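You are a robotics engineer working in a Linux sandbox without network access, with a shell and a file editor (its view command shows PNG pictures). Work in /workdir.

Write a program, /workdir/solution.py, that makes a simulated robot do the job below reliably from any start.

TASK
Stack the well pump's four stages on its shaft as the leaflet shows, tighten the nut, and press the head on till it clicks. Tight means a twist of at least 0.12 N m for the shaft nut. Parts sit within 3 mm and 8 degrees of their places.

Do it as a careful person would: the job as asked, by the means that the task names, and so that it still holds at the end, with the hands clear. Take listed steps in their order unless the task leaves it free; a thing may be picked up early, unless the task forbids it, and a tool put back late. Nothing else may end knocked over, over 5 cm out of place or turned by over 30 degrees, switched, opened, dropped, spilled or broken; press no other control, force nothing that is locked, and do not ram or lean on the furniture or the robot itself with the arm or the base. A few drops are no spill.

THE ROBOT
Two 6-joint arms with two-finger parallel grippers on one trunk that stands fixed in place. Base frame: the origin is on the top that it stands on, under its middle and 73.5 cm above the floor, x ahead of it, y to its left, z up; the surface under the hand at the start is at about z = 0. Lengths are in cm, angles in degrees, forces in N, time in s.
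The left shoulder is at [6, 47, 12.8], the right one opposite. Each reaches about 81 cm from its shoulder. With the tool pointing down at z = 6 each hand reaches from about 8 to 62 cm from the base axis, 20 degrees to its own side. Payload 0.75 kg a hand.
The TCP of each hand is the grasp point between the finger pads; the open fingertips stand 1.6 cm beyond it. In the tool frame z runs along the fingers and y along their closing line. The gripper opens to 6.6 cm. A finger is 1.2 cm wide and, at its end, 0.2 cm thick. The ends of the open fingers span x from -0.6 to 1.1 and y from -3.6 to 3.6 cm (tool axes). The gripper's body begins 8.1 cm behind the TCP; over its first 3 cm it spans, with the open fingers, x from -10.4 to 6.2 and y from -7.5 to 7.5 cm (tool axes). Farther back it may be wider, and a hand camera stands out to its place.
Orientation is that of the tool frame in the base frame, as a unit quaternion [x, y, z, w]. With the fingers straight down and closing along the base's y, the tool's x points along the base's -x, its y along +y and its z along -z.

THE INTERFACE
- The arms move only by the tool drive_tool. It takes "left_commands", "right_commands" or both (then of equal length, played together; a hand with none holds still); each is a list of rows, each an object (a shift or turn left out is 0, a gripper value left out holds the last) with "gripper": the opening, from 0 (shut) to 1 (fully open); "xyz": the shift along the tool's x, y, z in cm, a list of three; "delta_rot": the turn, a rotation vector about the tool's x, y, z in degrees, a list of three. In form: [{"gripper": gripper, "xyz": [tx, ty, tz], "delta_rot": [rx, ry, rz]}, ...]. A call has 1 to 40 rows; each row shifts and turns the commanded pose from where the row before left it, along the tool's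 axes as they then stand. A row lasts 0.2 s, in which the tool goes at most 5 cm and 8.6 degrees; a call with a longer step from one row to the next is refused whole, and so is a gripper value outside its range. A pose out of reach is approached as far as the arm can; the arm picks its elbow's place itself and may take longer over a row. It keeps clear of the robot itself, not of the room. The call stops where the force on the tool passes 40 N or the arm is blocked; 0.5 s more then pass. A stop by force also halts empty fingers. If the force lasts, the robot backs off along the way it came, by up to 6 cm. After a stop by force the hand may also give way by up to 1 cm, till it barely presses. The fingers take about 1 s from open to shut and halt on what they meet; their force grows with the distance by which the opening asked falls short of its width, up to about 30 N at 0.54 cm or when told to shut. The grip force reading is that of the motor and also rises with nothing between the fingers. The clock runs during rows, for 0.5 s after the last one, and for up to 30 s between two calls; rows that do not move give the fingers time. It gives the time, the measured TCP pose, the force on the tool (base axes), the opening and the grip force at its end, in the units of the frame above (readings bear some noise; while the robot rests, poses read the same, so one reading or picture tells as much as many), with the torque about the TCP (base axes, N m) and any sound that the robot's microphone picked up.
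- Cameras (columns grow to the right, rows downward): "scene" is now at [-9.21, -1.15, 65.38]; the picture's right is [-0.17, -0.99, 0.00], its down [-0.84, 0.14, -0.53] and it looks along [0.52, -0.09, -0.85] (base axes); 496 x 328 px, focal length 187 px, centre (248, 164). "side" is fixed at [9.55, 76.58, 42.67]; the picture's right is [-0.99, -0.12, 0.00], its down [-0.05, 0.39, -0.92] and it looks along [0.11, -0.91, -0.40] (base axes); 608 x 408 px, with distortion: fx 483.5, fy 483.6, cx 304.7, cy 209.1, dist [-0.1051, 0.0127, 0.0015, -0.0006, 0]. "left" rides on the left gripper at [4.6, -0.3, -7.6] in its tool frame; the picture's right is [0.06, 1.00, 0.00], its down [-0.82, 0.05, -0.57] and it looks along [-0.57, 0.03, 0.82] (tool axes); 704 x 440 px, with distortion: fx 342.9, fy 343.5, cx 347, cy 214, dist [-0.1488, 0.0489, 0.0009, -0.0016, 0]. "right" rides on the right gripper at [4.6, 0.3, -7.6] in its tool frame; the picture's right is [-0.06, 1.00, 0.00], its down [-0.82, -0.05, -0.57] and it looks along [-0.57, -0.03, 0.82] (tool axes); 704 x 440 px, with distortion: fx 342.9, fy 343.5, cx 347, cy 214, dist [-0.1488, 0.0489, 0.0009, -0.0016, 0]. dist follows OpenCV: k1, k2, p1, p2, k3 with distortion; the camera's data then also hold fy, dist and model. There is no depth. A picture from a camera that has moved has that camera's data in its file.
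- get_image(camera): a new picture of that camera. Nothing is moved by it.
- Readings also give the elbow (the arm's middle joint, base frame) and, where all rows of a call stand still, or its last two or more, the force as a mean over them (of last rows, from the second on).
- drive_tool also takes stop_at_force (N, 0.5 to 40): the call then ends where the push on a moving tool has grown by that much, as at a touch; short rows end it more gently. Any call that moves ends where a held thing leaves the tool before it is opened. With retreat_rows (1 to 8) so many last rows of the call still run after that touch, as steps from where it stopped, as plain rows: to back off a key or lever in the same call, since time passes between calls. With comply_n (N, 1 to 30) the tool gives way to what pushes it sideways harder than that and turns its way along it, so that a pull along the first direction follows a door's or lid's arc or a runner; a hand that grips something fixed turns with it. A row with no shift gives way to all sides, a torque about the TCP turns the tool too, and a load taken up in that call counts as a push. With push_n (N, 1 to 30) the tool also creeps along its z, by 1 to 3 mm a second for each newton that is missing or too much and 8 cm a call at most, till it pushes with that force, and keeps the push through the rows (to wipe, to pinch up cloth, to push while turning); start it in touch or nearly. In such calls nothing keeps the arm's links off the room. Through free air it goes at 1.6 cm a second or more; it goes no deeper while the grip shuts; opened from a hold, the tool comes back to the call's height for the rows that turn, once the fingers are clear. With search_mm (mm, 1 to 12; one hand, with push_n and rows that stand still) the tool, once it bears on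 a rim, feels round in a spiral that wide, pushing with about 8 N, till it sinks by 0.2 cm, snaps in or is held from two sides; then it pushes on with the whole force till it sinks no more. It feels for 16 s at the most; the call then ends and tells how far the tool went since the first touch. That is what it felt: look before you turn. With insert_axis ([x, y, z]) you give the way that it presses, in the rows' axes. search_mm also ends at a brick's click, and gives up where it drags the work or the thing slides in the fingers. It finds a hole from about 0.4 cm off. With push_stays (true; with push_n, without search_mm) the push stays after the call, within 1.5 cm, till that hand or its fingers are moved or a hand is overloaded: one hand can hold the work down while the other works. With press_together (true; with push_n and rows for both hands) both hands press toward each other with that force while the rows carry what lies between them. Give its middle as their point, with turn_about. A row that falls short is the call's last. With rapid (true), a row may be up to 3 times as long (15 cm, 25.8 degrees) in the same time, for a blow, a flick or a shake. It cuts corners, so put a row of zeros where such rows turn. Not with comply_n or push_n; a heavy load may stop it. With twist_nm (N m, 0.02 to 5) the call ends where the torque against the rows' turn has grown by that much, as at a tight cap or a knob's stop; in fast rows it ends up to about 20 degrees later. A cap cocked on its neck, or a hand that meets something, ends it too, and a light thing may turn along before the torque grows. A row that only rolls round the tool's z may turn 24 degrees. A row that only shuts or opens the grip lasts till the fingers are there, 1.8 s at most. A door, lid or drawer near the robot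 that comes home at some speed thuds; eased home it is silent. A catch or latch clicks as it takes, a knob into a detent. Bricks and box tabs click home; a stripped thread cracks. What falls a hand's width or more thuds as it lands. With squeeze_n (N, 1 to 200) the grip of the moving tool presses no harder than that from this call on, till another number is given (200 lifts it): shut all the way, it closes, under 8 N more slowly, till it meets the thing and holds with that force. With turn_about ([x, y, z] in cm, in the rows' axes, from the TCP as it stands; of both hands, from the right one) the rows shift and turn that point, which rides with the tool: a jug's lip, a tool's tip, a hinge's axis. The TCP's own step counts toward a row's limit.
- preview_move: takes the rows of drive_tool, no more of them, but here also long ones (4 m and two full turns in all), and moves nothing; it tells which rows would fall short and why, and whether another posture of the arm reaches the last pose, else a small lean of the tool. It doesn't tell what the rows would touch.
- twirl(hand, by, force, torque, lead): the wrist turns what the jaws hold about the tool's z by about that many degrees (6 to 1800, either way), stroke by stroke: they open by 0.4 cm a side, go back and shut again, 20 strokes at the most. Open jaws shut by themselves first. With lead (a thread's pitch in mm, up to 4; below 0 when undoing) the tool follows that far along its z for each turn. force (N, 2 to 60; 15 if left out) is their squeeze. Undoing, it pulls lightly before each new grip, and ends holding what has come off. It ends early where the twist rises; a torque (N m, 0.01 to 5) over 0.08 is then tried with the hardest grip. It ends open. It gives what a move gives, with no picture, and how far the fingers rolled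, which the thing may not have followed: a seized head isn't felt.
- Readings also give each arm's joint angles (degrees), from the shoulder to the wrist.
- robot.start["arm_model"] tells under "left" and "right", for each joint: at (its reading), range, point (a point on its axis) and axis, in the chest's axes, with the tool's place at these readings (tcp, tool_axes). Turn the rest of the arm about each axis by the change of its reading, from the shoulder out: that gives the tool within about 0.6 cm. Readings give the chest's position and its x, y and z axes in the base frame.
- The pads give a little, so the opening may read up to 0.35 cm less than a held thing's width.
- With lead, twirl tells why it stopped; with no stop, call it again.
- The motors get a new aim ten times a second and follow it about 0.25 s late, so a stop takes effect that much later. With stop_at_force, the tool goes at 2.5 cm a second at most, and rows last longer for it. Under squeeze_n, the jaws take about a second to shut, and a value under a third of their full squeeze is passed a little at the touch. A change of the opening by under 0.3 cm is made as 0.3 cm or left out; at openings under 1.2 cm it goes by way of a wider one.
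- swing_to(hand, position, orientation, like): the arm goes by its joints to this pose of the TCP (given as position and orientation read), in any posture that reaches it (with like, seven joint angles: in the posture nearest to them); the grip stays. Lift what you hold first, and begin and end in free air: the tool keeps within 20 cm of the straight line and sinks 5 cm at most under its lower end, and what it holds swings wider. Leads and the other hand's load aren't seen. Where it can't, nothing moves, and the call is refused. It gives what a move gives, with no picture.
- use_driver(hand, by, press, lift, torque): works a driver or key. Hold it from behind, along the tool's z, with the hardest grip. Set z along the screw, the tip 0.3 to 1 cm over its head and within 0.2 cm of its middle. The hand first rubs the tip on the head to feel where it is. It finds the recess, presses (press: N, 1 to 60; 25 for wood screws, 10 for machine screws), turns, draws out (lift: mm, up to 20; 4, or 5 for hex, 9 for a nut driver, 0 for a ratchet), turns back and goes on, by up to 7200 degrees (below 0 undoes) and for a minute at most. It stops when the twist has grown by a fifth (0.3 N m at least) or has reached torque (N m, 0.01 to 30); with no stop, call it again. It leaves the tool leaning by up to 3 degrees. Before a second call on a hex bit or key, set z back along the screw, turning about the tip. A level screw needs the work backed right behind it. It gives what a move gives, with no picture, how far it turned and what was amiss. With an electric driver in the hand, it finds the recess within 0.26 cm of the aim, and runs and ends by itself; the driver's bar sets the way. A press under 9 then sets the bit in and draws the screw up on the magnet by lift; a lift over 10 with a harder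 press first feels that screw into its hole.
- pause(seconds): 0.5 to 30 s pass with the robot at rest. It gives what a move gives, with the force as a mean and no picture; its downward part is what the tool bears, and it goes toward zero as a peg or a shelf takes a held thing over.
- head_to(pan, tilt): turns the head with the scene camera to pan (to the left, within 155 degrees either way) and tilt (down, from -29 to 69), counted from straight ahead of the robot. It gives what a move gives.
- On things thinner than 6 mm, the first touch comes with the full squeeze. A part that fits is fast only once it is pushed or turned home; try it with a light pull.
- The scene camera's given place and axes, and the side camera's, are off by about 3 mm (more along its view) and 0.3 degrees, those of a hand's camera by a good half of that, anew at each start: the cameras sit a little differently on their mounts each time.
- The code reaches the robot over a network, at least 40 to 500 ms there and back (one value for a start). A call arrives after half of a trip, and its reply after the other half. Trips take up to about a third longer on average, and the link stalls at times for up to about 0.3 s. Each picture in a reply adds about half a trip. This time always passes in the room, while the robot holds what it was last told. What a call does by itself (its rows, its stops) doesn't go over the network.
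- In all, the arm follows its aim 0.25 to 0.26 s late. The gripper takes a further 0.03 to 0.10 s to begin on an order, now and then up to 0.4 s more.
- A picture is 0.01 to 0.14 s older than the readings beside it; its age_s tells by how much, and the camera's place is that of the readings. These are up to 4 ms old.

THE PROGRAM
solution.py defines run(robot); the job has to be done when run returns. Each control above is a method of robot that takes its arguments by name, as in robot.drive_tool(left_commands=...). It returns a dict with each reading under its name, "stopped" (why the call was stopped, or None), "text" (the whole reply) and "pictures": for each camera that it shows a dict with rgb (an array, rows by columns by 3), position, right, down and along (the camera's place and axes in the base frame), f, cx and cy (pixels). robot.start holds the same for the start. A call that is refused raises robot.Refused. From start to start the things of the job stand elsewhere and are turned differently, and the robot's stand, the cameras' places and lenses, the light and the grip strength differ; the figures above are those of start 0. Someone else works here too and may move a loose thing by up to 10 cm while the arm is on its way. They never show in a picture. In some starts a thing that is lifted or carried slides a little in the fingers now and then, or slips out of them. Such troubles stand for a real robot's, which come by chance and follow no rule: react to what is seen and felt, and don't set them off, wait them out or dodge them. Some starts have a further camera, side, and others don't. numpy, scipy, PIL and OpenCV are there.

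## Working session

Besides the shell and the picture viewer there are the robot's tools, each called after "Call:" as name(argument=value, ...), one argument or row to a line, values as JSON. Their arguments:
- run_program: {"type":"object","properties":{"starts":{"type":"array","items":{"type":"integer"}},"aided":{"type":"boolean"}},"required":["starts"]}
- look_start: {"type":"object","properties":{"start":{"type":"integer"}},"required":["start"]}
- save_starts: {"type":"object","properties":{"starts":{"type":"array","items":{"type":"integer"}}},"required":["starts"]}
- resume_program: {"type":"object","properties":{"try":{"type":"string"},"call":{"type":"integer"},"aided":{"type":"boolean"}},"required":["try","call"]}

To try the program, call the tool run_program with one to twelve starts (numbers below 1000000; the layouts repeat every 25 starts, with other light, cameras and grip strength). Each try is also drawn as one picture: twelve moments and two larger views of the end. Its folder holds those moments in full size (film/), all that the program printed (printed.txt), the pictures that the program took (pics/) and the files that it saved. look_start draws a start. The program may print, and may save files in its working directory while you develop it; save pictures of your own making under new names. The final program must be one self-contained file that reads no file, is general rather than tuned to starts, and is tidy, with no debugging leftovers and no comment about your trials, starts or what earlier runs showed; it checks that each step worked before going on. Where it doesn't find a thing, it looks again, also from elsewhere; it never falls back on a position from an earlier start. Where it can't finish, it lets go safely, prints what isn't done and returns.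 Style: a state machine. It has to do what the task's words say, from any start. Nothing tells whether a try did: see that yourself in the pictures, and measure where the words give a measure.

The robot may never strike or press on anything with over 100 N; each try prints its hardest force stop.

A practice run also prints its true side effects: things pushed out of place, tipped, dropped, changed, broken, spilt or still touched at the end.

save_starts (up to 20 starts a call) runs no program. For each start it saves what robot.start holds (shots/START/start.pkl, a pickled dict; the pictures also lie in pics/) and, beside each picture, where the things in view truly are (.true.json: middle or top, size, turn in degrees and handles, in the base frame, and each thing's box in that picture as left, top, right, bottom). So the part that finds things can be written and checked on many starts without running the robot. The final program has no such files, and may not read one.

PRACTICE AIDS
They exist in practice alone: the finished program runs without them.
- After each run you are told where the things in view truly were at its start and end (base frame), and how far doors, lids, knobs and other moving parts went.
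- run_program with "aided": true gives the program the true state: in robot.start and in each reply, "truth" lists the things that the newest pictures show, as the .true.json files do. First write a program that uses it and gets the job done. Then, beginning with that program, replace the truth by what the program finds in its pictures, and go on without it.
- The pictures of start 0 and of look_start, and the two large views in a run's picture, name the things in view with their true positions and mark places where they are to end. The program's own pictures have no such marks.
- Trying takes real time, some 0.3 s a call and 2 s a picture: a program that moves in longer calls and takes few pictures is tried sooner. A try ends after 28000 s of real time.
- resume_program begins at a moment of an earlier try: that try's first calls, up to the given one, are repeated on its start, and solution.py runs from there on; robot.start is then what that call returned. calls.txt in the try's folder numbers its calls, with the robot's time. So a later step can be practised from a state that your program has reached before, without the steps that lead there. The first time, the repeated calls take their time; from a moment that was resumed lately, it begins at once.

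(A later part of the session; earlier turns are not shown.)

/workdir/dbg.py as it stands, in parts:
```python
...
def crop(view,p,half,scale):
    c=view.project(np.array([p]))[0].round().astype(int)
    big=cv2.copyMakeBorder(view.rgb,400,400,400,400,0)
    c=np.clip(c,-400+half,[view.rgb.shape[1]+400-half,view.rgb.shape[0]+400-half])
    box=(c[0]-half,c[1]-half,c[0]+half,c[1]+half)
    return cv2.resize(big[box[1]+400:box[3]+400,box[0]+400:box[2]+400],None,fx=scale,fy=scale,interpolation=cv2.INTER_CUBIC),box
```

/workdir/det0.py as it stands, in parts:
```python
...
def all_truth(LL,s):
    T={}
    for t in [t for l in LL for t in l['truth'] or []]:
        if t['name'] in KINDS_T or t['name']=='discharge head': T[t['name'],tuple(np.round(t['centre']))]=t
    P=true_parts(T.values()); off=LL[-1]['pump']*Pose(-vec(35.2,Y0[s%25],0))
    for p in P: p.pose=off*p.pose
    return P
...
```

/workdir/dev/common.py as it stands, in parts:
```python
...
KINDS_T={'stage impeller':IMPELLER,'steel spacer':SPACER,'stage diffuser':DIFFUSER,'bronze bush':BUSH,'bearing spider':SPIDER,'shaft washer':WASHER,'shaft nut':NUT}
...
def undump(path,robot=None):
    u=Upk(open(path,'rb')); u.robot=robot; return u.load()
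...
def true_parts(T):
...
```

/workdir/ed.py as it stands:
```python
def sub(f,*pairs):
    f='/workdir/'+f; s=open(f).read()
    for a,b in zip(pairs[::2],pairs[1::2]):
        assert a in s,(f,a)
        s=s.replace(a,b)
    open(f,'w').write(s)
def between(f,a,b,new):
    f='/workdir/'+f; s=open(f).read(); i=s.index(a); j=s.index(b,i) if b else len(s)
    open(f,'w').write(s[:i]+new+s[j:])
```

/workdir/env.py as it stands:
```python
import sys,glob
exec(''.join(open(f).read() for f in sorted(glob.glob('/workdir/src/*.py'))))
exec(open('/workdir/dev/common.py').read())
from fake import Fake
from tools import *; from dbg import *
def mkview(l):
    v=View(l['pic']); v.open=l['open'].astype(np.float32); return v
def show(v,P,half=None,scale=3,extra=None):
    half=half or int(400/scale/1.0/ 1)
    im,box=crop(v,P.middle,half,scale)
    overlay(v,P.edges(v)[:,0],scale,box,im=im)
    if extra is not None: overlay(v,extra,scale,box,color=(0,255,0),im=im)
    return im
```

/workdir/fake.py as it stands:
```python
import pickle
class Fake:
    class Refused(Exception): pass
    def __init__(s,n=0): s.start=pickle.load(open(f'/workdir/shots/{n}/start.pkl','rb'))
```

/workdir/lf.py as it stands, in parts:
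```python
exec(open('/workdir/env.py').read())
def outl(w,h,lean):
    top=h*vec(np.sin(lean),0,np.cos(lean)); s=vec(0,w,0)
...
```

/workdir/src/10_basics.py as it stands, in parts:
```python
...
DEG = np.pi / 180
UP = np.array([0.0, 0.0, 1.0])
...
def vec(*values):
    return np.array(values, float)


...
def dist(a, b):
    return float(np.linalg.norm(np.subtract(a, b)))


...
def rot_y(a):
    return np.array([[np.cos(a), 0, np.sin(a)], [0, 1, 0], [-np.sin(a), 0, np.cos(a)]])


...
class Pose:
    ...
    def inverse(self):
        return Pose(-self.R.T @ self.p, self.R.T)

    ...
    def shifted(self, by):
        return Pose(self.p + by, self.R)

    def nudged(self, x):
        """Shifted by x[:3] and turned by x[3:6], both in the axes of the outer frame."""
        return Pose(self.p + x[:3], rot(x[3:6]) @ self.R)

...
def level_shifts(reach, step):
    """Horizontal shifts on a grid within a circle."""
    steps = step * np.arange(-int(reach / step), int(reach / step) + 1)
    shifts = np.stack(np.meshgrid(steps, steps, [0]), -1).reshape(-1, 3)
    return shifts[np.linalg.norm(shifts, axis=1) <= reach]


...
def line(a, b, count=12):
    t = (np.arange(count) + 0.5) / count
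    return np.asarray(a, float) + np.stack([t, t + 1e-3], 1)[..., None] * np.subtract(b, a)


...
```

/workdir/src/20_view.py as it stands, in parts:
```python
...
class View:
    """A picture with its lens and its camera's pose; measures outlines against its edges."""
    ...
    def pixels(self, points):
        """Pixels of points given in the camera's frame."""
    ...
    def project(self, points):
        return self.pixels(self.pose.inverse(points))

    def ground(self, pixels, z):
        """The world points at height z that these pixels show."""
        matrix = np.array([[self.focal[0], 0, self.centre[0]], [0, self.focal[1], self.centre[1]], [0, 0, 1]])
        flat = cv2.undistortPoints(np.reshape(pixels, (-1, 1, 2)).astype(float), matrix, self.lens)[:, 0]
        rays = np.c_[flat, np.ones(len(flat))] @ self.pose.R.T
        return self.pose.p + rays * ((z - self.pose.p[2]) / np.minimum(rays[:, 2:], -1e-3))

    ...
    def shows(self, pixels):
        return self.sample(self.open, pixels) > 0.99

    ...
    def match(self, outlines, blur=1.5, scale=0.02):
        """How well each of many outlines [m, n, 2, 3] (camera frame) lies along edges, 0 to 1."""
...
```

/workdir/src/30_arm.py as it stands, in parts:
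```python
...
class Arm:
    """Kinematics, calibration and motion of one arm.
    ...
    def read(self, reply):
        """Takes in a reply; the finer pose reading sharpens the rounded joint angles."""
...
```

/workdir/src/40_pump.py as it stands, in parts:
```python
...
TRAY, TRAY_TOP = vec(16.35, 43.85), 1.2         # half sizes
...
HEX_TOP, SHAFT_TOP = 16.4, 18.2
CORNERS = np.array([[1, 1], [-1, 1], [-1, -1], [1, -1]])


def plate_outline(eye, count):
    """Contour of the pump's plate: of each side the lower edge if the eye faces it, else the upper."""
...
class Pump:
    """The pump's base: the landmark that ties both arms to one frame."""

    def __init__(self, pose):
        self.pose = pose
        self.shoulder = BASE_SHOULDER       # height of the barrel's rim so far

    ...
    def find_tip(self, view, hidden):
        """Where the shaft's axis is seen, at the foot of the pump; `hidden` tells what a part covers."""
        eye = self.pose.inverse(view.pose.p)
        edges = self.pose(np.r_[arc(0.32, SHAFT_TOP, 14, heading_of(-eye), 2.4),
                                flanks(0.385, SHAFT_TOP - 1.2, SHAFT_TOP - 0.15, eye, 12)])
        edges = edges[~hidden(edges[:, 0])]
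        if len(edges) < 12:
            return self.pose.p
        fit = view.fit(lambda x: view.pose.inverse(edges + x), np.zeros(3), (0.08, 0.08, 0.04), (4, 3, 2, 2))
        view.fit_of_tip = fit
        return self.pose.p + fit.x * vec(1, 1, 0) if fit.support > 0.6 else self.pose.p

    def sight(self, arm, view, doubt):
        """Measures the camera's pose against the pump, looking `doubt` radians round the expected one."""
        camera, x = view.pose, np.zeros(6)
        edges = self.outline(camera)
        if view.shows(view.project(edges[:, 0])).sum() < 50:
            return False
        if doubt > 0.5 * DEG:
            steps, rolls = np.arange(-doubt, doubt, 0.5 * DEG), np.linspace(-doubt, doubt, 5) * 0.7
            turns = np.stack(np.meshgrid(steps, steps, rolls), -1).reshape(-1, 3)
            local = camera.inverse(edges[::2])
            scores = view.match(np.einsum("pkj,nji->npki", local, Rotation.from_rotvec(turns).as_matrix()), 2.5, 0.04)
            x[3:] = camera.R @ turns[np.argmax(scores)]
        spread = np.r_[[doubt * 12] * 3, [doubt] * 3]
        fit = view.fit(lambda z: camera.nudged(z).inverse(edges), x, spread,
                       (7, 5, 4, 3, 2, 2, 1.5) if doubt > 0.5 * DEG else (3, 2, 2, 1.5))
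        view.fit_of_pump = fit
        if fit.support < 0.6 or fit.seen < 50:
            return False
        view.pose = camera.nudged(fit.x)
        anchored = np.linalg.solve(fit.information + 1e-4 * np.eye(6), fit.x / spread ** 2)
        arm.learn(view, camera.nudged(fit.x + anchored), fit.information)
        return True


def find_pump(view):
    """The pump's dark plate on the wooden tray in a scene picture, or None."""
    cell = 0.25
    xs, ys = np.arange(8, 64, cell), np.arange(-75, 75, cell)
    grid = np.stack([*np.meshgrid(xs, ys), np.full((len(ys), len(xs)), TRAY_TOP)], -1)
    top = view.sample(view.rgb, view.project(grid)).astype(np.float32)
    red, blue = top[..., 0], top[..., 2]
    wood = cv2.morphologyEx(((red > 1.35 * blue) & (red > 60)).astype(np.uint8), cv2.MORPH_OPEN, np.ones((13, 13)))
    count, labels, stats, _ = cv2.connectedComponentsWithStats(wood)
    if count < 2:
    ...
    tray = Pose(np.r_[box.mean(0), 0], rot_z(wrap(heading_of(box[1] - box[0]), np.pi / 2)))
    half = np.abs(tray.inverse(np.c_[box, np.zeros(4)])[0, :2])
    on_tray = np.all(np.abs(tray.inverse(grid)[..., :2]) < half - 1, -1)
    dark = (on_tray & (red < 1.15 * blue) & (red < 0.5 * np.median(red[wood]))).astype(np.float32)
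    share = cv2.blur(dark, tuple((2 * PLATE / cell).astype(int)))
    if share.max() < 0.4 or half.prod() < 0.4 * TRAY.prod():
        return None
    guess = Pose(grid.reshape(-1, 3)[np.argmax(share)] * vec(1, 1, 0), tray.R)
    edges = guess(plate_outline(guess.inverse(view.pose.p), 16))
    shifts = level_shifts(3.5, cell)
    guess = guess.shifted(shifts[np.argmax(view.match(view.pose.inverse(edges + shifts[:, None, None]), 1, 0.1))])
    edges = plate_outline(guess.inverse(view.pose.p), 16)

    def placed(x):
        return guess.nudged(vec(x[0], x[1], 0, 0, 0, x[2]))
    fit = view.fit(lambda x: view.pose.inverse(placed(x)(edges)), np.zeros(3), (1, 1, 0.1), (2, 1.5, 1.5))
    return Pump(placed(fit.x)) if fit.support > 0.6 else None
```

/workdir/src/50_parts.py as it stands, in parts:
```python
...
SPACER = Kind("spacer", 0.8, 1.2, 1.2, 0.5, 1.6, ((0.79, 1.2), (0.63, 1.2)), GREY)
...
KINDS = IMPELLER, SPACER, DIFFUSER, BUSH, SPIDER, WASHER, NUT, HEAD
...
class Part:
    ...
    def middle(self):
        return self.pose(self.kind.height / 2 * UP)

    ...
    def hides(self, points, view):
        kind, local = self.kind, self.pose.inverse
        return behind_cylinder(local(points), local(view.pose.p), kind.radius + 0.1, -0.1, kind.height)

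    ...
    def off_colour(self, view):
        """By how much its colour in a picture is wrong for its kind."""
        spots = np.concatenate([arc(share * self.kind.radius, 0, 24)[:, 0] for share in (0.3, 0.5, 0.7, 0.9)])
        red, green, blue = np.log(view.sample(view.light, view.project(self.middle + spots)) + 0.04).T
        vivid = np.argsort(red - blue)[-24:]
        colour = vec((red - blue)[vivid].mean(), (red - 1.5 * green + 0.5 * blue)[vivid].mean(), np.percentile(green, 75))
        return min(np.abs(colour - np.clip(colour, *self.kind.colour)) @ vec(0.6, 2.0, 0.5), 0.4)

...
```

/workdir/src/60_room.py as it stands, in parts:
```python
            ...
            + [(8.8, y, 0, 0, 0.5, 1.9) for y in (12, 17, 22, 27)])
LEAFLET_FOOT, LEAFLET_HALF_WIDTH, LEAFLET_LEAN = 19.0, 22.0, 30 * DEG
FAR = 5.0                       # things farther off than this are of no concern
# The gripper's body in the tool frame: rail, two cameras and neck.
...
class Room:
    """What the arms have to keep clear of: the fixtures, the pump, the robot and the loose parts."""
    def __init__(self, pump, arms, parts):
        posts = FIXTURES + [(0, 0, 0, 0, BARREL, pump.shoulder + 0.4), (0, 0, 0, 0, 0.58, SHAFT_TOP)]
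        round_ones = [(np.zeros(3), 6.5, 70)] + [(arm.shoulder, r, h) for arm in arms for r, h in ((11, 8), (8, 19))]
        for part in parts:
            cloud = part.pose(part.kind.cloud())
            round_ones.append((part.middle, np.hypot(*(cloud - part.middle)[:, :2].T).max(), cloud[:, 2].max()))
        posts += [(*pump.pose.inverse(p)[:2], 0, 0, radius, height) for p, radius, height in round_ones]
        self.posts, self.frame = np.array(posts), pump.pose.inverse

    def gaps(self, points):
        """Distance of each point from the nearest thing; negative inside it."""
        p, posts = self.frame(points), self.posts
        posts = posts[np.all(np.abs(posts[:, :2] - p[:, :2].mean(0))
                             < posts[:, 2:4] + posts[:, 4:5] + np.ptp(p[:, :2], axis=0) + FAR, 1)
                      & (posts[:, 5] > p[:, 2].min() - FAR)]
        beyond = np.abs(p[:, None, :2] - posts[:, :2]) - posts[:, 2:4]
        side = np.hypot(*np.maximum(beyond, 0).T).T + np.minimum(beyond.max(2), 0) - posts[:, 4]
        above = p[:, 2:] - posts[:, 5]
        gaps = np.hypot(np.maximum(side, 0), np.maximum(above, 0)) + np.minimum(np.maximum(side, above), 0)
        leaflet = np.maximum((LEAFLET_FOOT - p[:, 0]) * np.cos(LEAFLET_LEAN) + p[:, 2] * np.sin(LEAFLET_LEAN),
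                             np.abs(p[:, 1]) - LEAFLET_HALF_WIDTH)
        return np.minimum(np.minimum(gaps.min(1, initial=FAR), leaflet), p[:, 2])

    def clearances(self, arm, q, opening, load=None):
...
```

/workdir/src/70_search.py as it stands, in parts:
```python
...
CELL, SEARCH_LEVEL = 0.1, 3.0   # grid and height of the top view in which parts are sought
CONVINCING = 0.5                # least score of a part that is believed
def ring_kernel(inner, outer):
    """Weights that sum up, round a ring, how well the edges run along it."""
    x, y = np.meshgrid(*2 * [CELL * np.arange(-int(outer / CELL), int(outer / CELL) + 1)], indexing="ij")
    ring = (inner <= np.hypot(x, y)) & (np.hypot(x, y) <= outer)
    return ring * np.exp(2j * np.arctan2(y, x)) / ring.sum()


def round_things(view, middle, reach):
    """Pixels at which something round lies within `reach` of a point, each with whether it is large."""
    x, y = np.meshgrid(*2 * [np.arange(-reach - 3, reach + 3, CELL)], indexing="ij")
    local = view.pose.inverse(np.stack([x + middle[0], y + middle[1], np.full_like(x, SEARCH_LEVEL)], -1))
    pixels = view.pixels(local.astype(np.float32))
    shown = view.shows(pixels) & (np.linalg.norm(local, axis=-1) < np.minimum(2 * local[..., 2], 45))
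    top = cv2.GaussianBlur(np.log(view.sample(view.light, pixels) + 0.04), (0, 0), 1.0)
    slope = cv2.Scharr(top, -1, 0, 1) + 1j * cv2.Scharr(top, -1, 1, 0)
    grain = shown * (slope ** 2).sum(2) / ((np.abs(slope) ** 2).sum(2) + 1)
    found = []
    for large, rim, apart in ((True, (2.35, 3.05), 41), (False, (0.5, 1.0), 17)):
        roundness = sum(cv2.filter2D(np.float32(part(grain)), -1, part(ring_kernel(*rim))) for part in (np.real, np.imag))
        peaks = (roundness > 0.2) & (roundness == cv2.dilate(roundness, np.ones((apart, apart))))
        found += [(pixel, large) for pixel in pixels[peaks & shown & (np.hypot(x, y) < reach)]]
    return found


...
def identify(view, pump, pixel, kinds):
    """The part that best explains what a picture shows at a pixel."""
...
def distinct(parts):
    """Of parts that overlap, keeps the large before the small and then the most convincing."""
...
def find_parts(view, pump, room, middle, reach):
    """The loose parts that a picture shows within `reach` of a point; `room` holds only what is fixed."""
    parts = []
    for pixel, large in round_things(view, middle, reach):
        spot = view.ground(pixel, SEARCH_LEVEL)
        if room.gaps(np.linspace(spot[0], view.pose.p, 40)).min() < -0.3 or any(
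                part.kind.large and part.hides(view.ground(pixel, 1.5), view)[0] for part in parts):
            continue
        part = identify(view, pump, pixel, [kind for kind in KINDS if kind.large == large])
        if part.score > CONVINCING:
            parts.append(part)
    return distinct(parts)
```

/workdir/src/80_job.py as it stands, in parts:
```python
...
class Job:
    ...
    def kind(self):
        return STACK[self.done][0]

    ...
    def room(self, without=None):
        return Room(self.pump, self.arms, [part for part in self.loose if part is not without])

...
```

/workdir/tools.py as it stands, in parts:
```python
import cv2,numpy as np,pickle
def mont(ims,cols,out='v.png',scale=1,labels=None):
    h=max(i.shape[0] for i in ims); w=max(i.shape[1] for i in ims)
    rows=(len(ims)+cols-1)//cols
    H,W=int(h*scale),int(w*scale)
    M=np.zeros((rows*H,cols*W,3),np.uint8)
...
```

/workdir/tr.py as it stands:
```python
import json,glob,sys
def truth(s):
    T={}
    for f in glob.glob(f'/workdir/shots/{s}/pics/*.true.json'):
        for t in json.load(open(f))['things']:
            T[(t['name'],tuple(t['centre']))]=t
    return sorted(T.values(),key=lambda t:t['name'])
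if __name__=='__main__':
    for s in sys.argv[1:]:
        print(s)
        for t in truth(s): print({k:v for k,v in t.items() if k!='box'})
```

View /workdir/v.png

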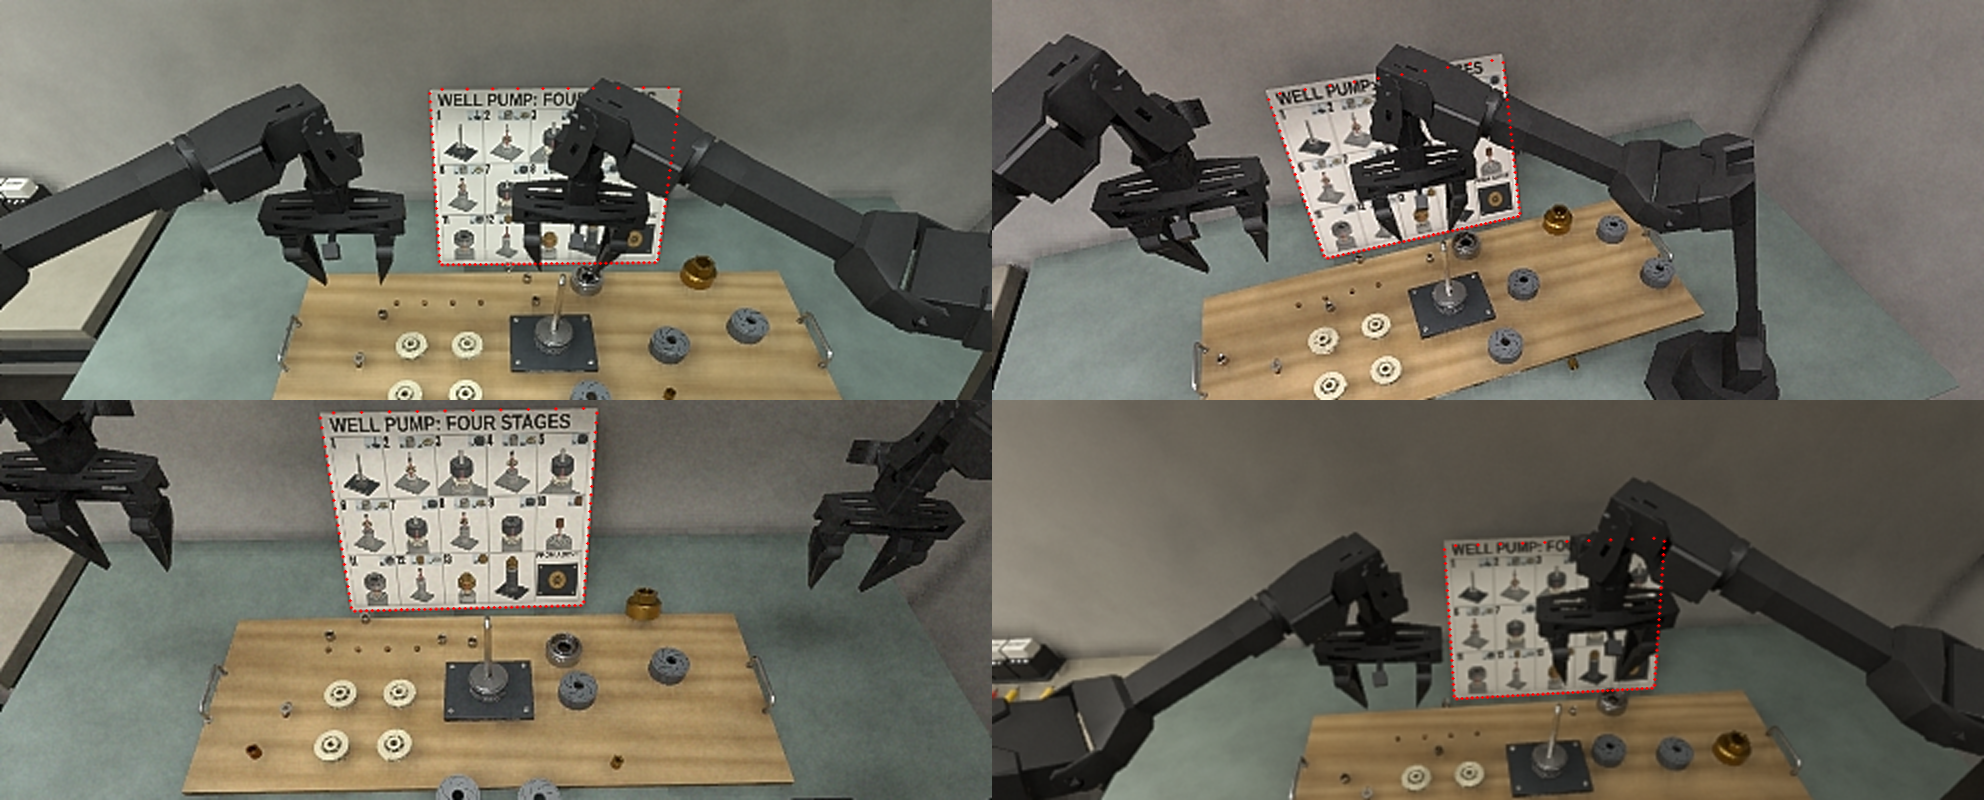

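```bash
cd /workdir; python3 - <<'E'
from ed import *
sub('src/40_pump.py',
'''CORNERS = np.array([[1, 1], [-1, 1], [-1, -1], [1, -1]])
''','''CORNERS = np.array([[1, 1], [-1, 1], [-1, -1], [1, -1]])
LEAFLET_HALF_WIDTH, LEAFLET_LENGTH, LEAFLET_LEAN = 21.3, 30.2, 30 * DEG
''',
'''    def __init__(self, pose):
        self.pose = pose
''','''    def __init__(self, pose, leaflet):
        self.pose = pose
        self.leaflet = leaflet              # the middle of the foot of the leaflet that stands behind it
''',
'''        view.fit_of_tip = fit
''','',
'''        view.fit_of_pump = fit
''','')
between('src/40_pump.py','''    edges = guess(plate_outline(guess.inverse(view.pose.p), 16))
    shifts''',None,'''    pump = find_on_table(view, plate_outline(guess.inverse(view.pose.p), 16), guess, 3.5)
    if pump is None:
        return None
    side, top = vec(0, LEAFLET_HALF_WIDTH, 0), rot_y(LEAFLET_LEAN) @ (LEAFLET_LENGTH * UP)
    sheet = np.r_[line(-side, side, 40), line(side, side + top, 24), line(-side, top - side, 24)]
    leaflet = find_on_table(view, sheet, pump * Pose(vec(TRAY[0] + 4, 0, 0)), 10)
    return leaflet and Pump(pump, leaflet)


''')
sub('src/40_pump.py','''def find_pump(view):
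    """The pump's dark plate on the wooden tray in a scene picture, or None."""''','''def find_on_table(view, outline, guess, reach):
    """The pose of an outline that stands within `reach` of a guess, or None."""
    shifts = level_shifts(reach, 0.25)
    guess = guess.shifted(shifts[np.argmax(view.match(view.pose.inverse(guess(outline) + shifts[:, None, None]), 1, 0.1))])

    def placed(x):
        return guess.nudged(vec(x[0], x[1], 0, 0, 0, x[2]))
    fit = view.fit(lambda x: view.pose.inverse(placed(x)(outline)), np.zeros(3), (1, 1, 0.1), (2, 1.5, 1.5))
    return placed(fit.x) if fit.support > 0.6 else None


def find_pump(view):
    """The pump's dark plate on the wooden tray and the leaflet behind it in a scene picture, or None."""''')
sub('src/60_room.py','''LEAFLET_FOOT, LEAFLET_HALF_WIDTH, LEAFLET_LEAN = 19.0, 22.0, 30 * DEG
''','',
'''        self.posts, self.frame = np.array(posts), pump.pose.inverse
''','''        self.posts, self.frame, self.leaflet_frame = np.array(posts), pump.pose.inverse, pump.leaflet.inverse
''',
'''        leaflet = np.maximum((LEAFLET_FOOT - p[:, 0]) * np.cos(LEAFLET_LEAN) + p[:, 2] * np.sin(LEAFLET_LEAN),
                             np.abs(p[:, 1]) - LEAFLET_HALF_WIDTH)
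        return np.minimum(np.minimum(gaps.min(1, initial=FAR), leaflet), p[:, 2])
''','''        x, y, z = self.leaflet_frame(points).T
        leaflet = np.maximum(z * np.sin(LEAFLET_LEAN) - x * np.cos(LEAFLET_LEAN), np.abs(y) - LEAFLET_HALF_WIDTH) - 0.3
        return np.min([gaps.min(1, initial=FAR), leaflet, z], 0)
''')
sub('src/70_search.py','''    grain = shown * (slope ** 2).sum(2) / ((np.abs(slope) ** 2).sum(2) + 1)
    found = []
    for large, rim, apart in ((True, (2.35, 3.05), 41), (False, (0.5, 1.0), 17)):
        roundness = sum(cv2.filter2D(np.float32(part(grain)), -1, part(ring_kernel(*rim))) for part in (np.real, np.imag))
        peaks = (roundness > 0.2) & (roundness == cv2.dilate(roundness, np.ones((apart, apart))))
        found += [(pixel, large) for pixel in pixels[peaks & shown & (np.hypot(x, y) < reach)]]
''','''    grain, contrast = shown * (slope ** 2).sum(2), shown * (np.abs(slope) ** 2).sum(2)
    edges, *one_way = [cv2.GaussianBlur(np.float32(part / (contrast + 4)), (0, 0), 0.6 / CELL)
                       for part in (contrast, grain.real, grain.imag)]
    crossing = edges - np.hypot(*one_way)       # nil along a straight edge
    grain = (grain / (contrast + 1)).astype(np.complex64)
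    found = []
    for large, rim, apart, least in ((True, (2.35, 3.05), 41, 0.08), (False, (0.5, 1.0), 17, 0.26)):
        roundness = sum(cv2.filter2D(part(grain), -1, part(ring_kernel(*rim))) for part in (np.real, np.imag))
        peaks = (roundness > 0.22) & (roundness == cv2.dilate(roundness, np.ones((apart, apart))))
        found += [(pixel, large) for pixel in pixels[peaks & shown & (crossing > least) & (np.hypot(x, y) < reach)]]
''')
between('src/70_search.py','''        spot = view.ground(pixel, SEARCH_LEVEL)
        if room.gaps''',None,'''        spot = view.ground(pixel, TRAY_TOP + 0.5)
        if room.gaps(np.linspace(view.ground(pixel, SEARCH_LEVEL)[0], view.pose.p, 40)).min() < -0.3 or any(
                part.kind.large and part.hides(spot, view)[0] for part in parts):
            continue
        part = identify(view, pump, pixel, [kind for kind in KINDS if kind.large == large])
        if part.score > CONVINCING and room.gaps(part.middle[None])[0] > min(0.2 * part.kind.height, 0.4) - 0.1:
            parts.append(part)
    return distinct(parts)


''')
E
cat > det1.py <<'E'
exec(open('/workdir/det0.py').read().split("if __name__")[0])
R=Fake(0); arms=[Arm(R,'right'),Arm(R,'left')]
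def mkpump(l,s):
    if 'leaflet' in l: return Pump(l['pump'],l['leaflet'])
    p=find_pump(View(Fake(s%25).start['pictures']['scene'])); return Pump(l['pump'],l['pump']*p.pose.inverse*p.leaflet)
X=[]
if __name__=='__main__':
  for d in sys.argv[1:]:
    s=int(d.split('start')[1]); t0=time.time()
    LL=undump(f'{d}/log.pkl'); L=[l for l in LL if l['state']=='survey'][:12]; P=all_truth(LL[:24],s); pump=mkpump(L[0],s); room=Room(pump,arms,[])
    found=[]
    for i,l in enumerate(L):
        v=mkview(l); mid=v.ground(vec(352,110),2)[0]
        for p in find_parts(v,pump,room,mid,22): p.view=v; found.append(p)
    D=distinct(found); print(d,len(D),'cpu %.0f'%(time.time()-t0))
    for p in P:
        near=[f for f in found if dist(f.middle[:2],p.middle[:2])<1.2 and f.kind.large==p.kind.large]; b=[f for f in D if f in near]
        ok=b and b[0].kind is p.kind and b[0].lying==p.lying and dist(b[0].middle,p.middle)<0.6
        if not ok or b[0].score<0.58 or any(f.kind is not p.kind for f in near): print('  ','ok ' if ok else 'BAD',p.kind.name,'L'*int(p.lying),p.middle.round(1),[(f.kind.name[:4]+'L'*int(f.lying),round(float(f.score),2),round(dist(f.middle,p.middle),1)) for f in near])
    ex=[f for f in D if all(dist(f.middle[:2],p.middle[:2])>1.2 for p in P)]; X+=ex
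    print('   extra',[(f.kind.name+'L'*int(f.lying),pump.pose.inverse(f.middle).round(0)[:2].tolist(),round(float(f.score),2)) for f in ex])
  if X: mont([show(f.view,f,40,3) for f in X[:32]],8,labels=[f.kind.name+'L'*int(f.lying)+' %.2f'%f.score for f in X])
E
python3 det1.py runs/019_start{2,7,14,10}
```

```text
runs/019_start2 19 cpu 11
   ok  spacer  [44.9 -7.1  1.8] [('spac', 0.54, 0.1), ('spac', 0.51, 0.1)]
   BAD diffuser  [ 16.5 -29.9   1.4] []
   BAD spacer  [50.3 -5.8  1.8] []
   ok  spacer L [54.3 -2.6  0.8] [('spacL', 0.55, 0.3), ('spacL', 0.51, 0.1)]
   ok  spider  [ 49.4 -16.7   2.5] [('spid', 0.57, 0.2), ('spid', 0.57, 0.1)]
   extra [('head', [15.0, -28.0], 0.57), ('washer', [-20.0, -19.0], 0.68), ('spacerL', [-16.0, -43.0], 0.59), ('spacerL', [-3.0, 12.0], 0.57), ('washer', [-4.0, 6.0], 0.5)]
runs/019_start7 19 cpu 13
   ok  spacer  [47.2 -8.9  1.8] [('spac', 0.52, 0.1), ('spac', 0.53, 0.0)]
   ok  spacer  [51.4  4.4  1.8] [('spac', 0.53, 0.1)]
   extra [('head', [13.0, -27.0], 0.67), ('spacerL', [5.0, -6.0], 0.66), ('spacerL', [-16.0, -43.0], 0.6)]
runs/019_start14 18 cpu 14
   BAD diffuser  [ 17.2 -34.3   2.1] []
   ok  spacer L [54.1  3.3  0.8] [('spacL', 0.54, 0.1)]
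   ok  diffuser  [ 36.7 -37.8   2.6] [('diff', 0.53, 0.1)]
   extra [('head', [1.0, -34.0], 0.65), ('spacerL', [5.0, -7.0], 0.58), ('spacer', [-6.0, 11.0], 0.51)]
runs/019_start10 25 cpu 13
   ok  spacer  [45.7  3.1  1.8] [('spac', 0.55, 0.1)]
   ok  spacer  [46.5  8.3  1.8] [('spac', 0.56, 0.1)]
   ok  spacer  [51.5 21.9  1.8] [('spac', 0.55, 0.0), ('spacL', 0.52, 0.4)]
   extra [('head', [18.0, -28.0], 0.67), ('spacerL', [-16.0, -43.0], 0.63), ('washer', [9.0, -16.0], 0.56), ('spacerL', [18.0, -24.0], 0.54), ('spacerL', [-17.0, 1.0], 0.54), ('spacerL', [-17.0, 7.0], 0.53), ('spacerL', [-5.0, 7.0], 0.53), ('spacerL', [5.0, 7.0], 0.52), ('spacerL', [5.0, -7.0], 0.51)]
```

View /workdir/v.png

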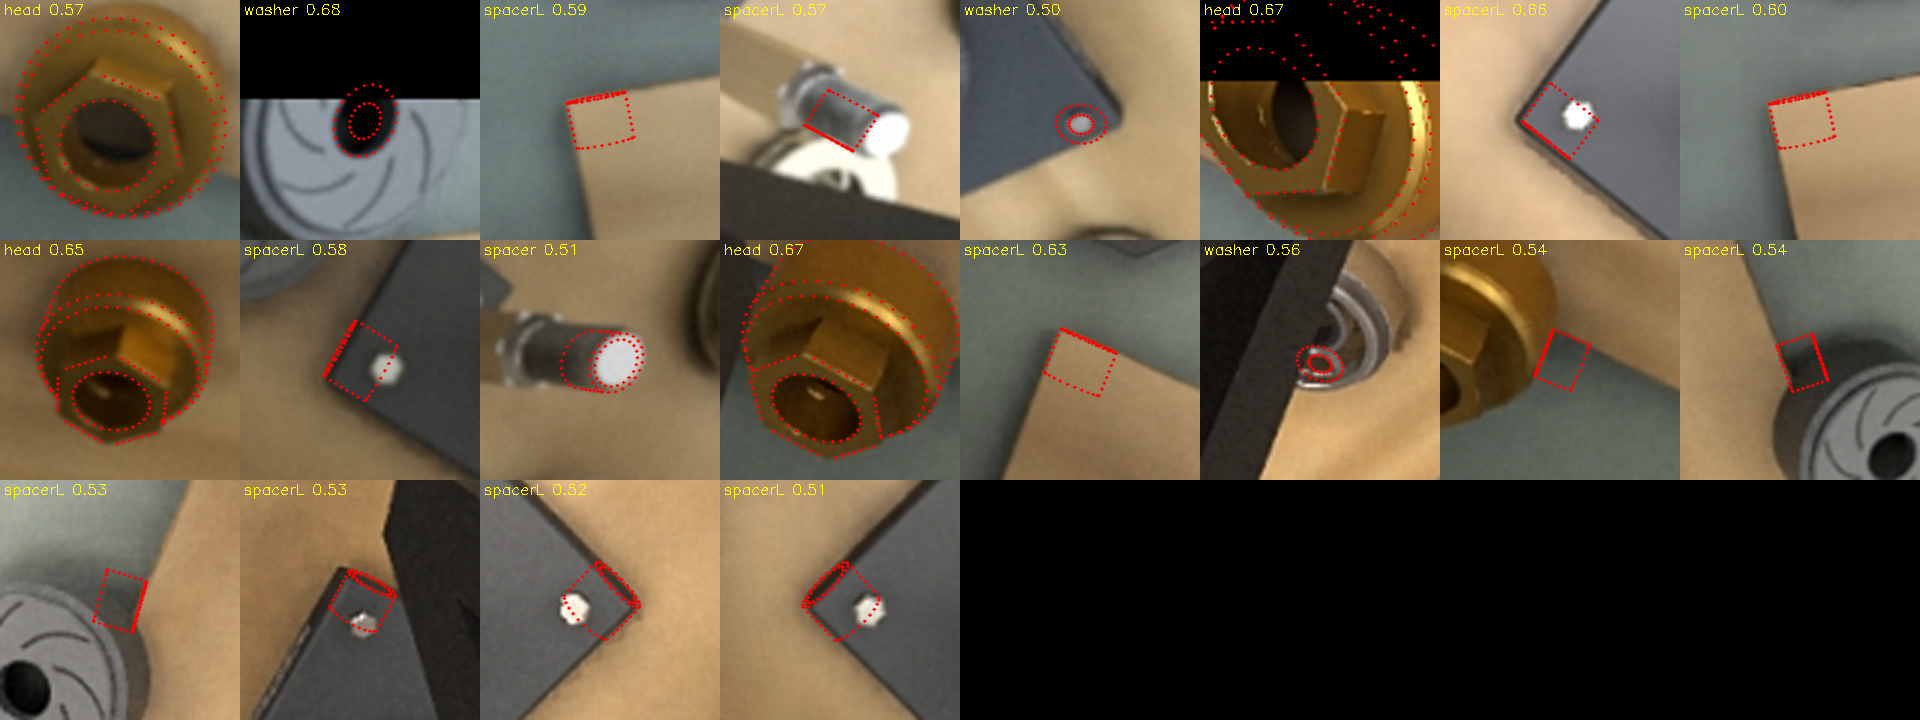

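```bash
cd /workdir; cat > det3.py <<'E'
exec(open('/workdir/det1.py').read().split("if __name__")[0])
ims=[];lab=[]
for s in (2,7,14,10):
    LL=undump(f'runs/019_start{s}/log.pkl'); L=[l for l in LL if l['state']=='survey'][:12]; P=all_truth(LL[:24],s); pump=mkpump(L[0],s)
    for l in L:
        v=mkview(l)
        for p in P:
            px=v.project(p.middle[None])
            if p.kind is SPACER and v.shows(px)[0] and dist(v.pose.p,p.middle)<42:
                f=identify(v,pump,v.project((p.middle+0.6*UP*(not p.lying))[None])[0],[SPACER])
                a=crop(v,p.middle,20,4)[0]; b=show(v,f,20,4); ims.append(np.concatenate([a,b],0)); lab.append('%s%.2f c%.2f d%.0f'%('L'*int(f.lying),f.score,f.off_colour(v),dist(v.pose.p,p.middle)))
mont(ims[:36],12,labels=lab)
E
python3 det3.py
```

```text
Traceback (most recent call last):
  File "/workdir/det3.py", line 1, in <module>
    exec(open('/workdir/det1.py').read().split("if __name__")[0])
    ~~~~^^^^^^^^^^^^^^^^^^^^^^^^^^^^^^^^^^^^^^^^^^^^^^^^^^^^^^^^^
  File "<string>", line 1
    exec(open('/workdir/det0.py').read().split("
                                               ^
SyntaxError: unterminated string literal (detected at line 1)
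```

View /workdir/v.png

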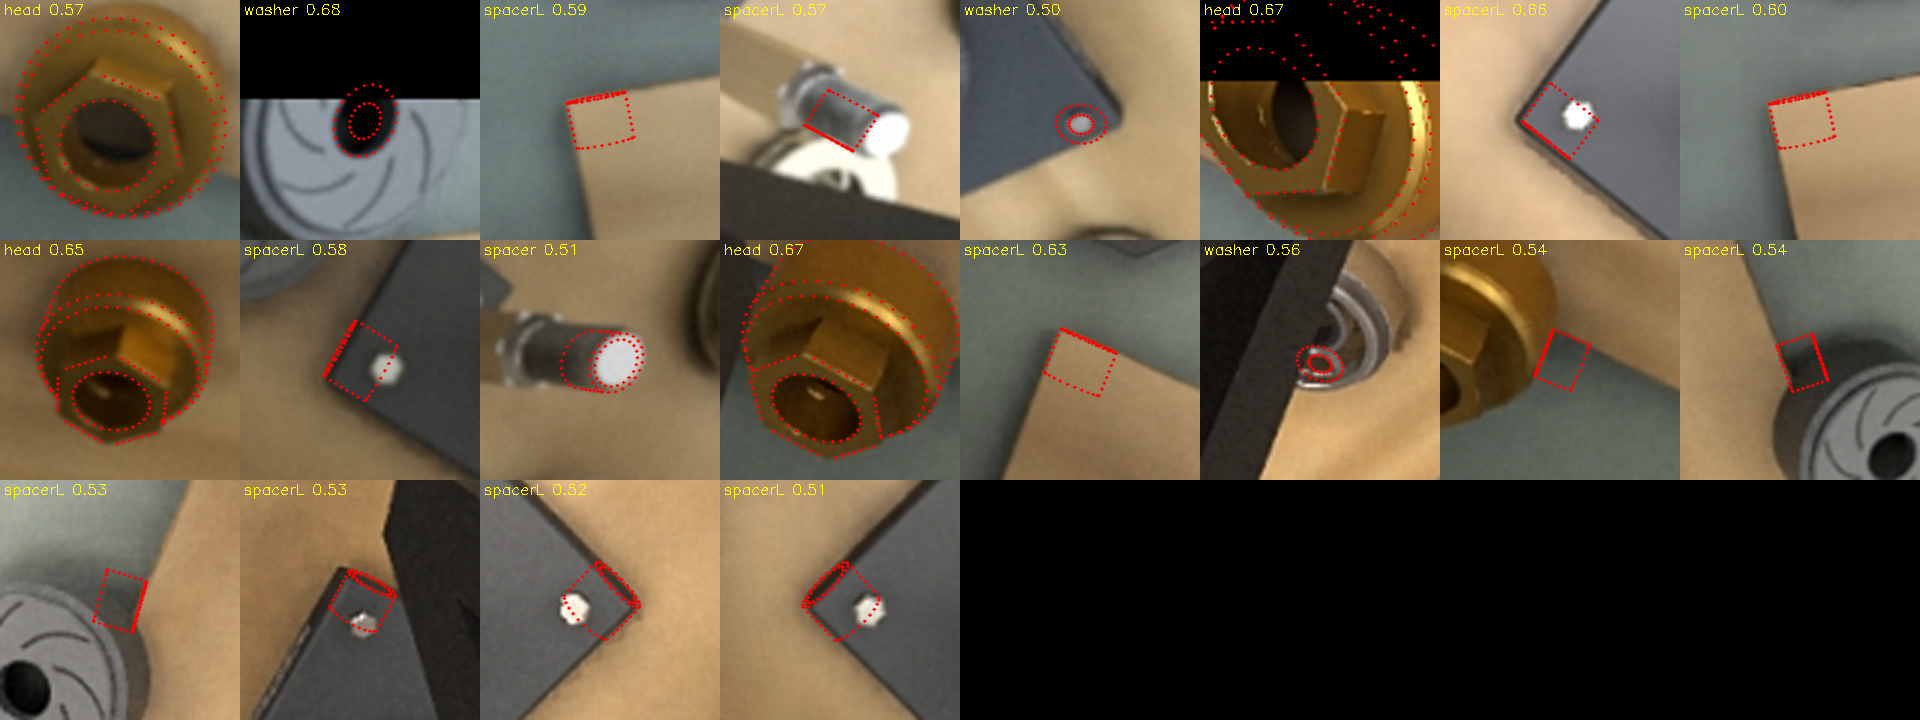

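```bash
cd /workdir; cat >> env.py <<'E'
from tr import truth
import collections
Y0={s:y for y,ss in {-15:(14,22),-10:(0,1,2,3,5,7,9,17,20,21,23,24),-5:(16,),0:(4,8,10,11,12,13,15,18),5:(6,19)}.items() for s in ss}
def all_truth(LL,s):
    T={}
    for t in [t for l in LL for t in l['truth'] or []]:
        if t['name'] in KINDS_T or t['name']=='discharge head': T[t['name'],tuple(np.round(t['centre']))]=t
    P=true_parts(T.values()); off=LL[-1]['pump']*Pose(-vec(35.2,Y0[s%25],0))
    for p in P: p.pose=off*p.pose
    return P
R0=Fake(0); arms=[Arm(R0,'right'),Arm(R0,'left')]
def mkpump(l,s):
    if 'leaflet' in l: return Pump(l['pump'],l['leaflet'])
    p=find_pump(View(Fake(s%25).start['pictures']['scene'])); return Pump(l['pump'],l['pump']*p.pose.inverse*p.leaflet)
E
python3 - <<'E'
s=open('det1.py').read(); open('det1.py','w').write("exec(open('/workdir/env.py').read())\n"+s[s.index('X=[]'):])
s=open('det3.py').read(); open('det3.py','w').write("exec(open('/workdir/env.py').read())\n"+s[s.index('ims=[]'):])
E
python3 det3.py
```

```text
(no output)
```

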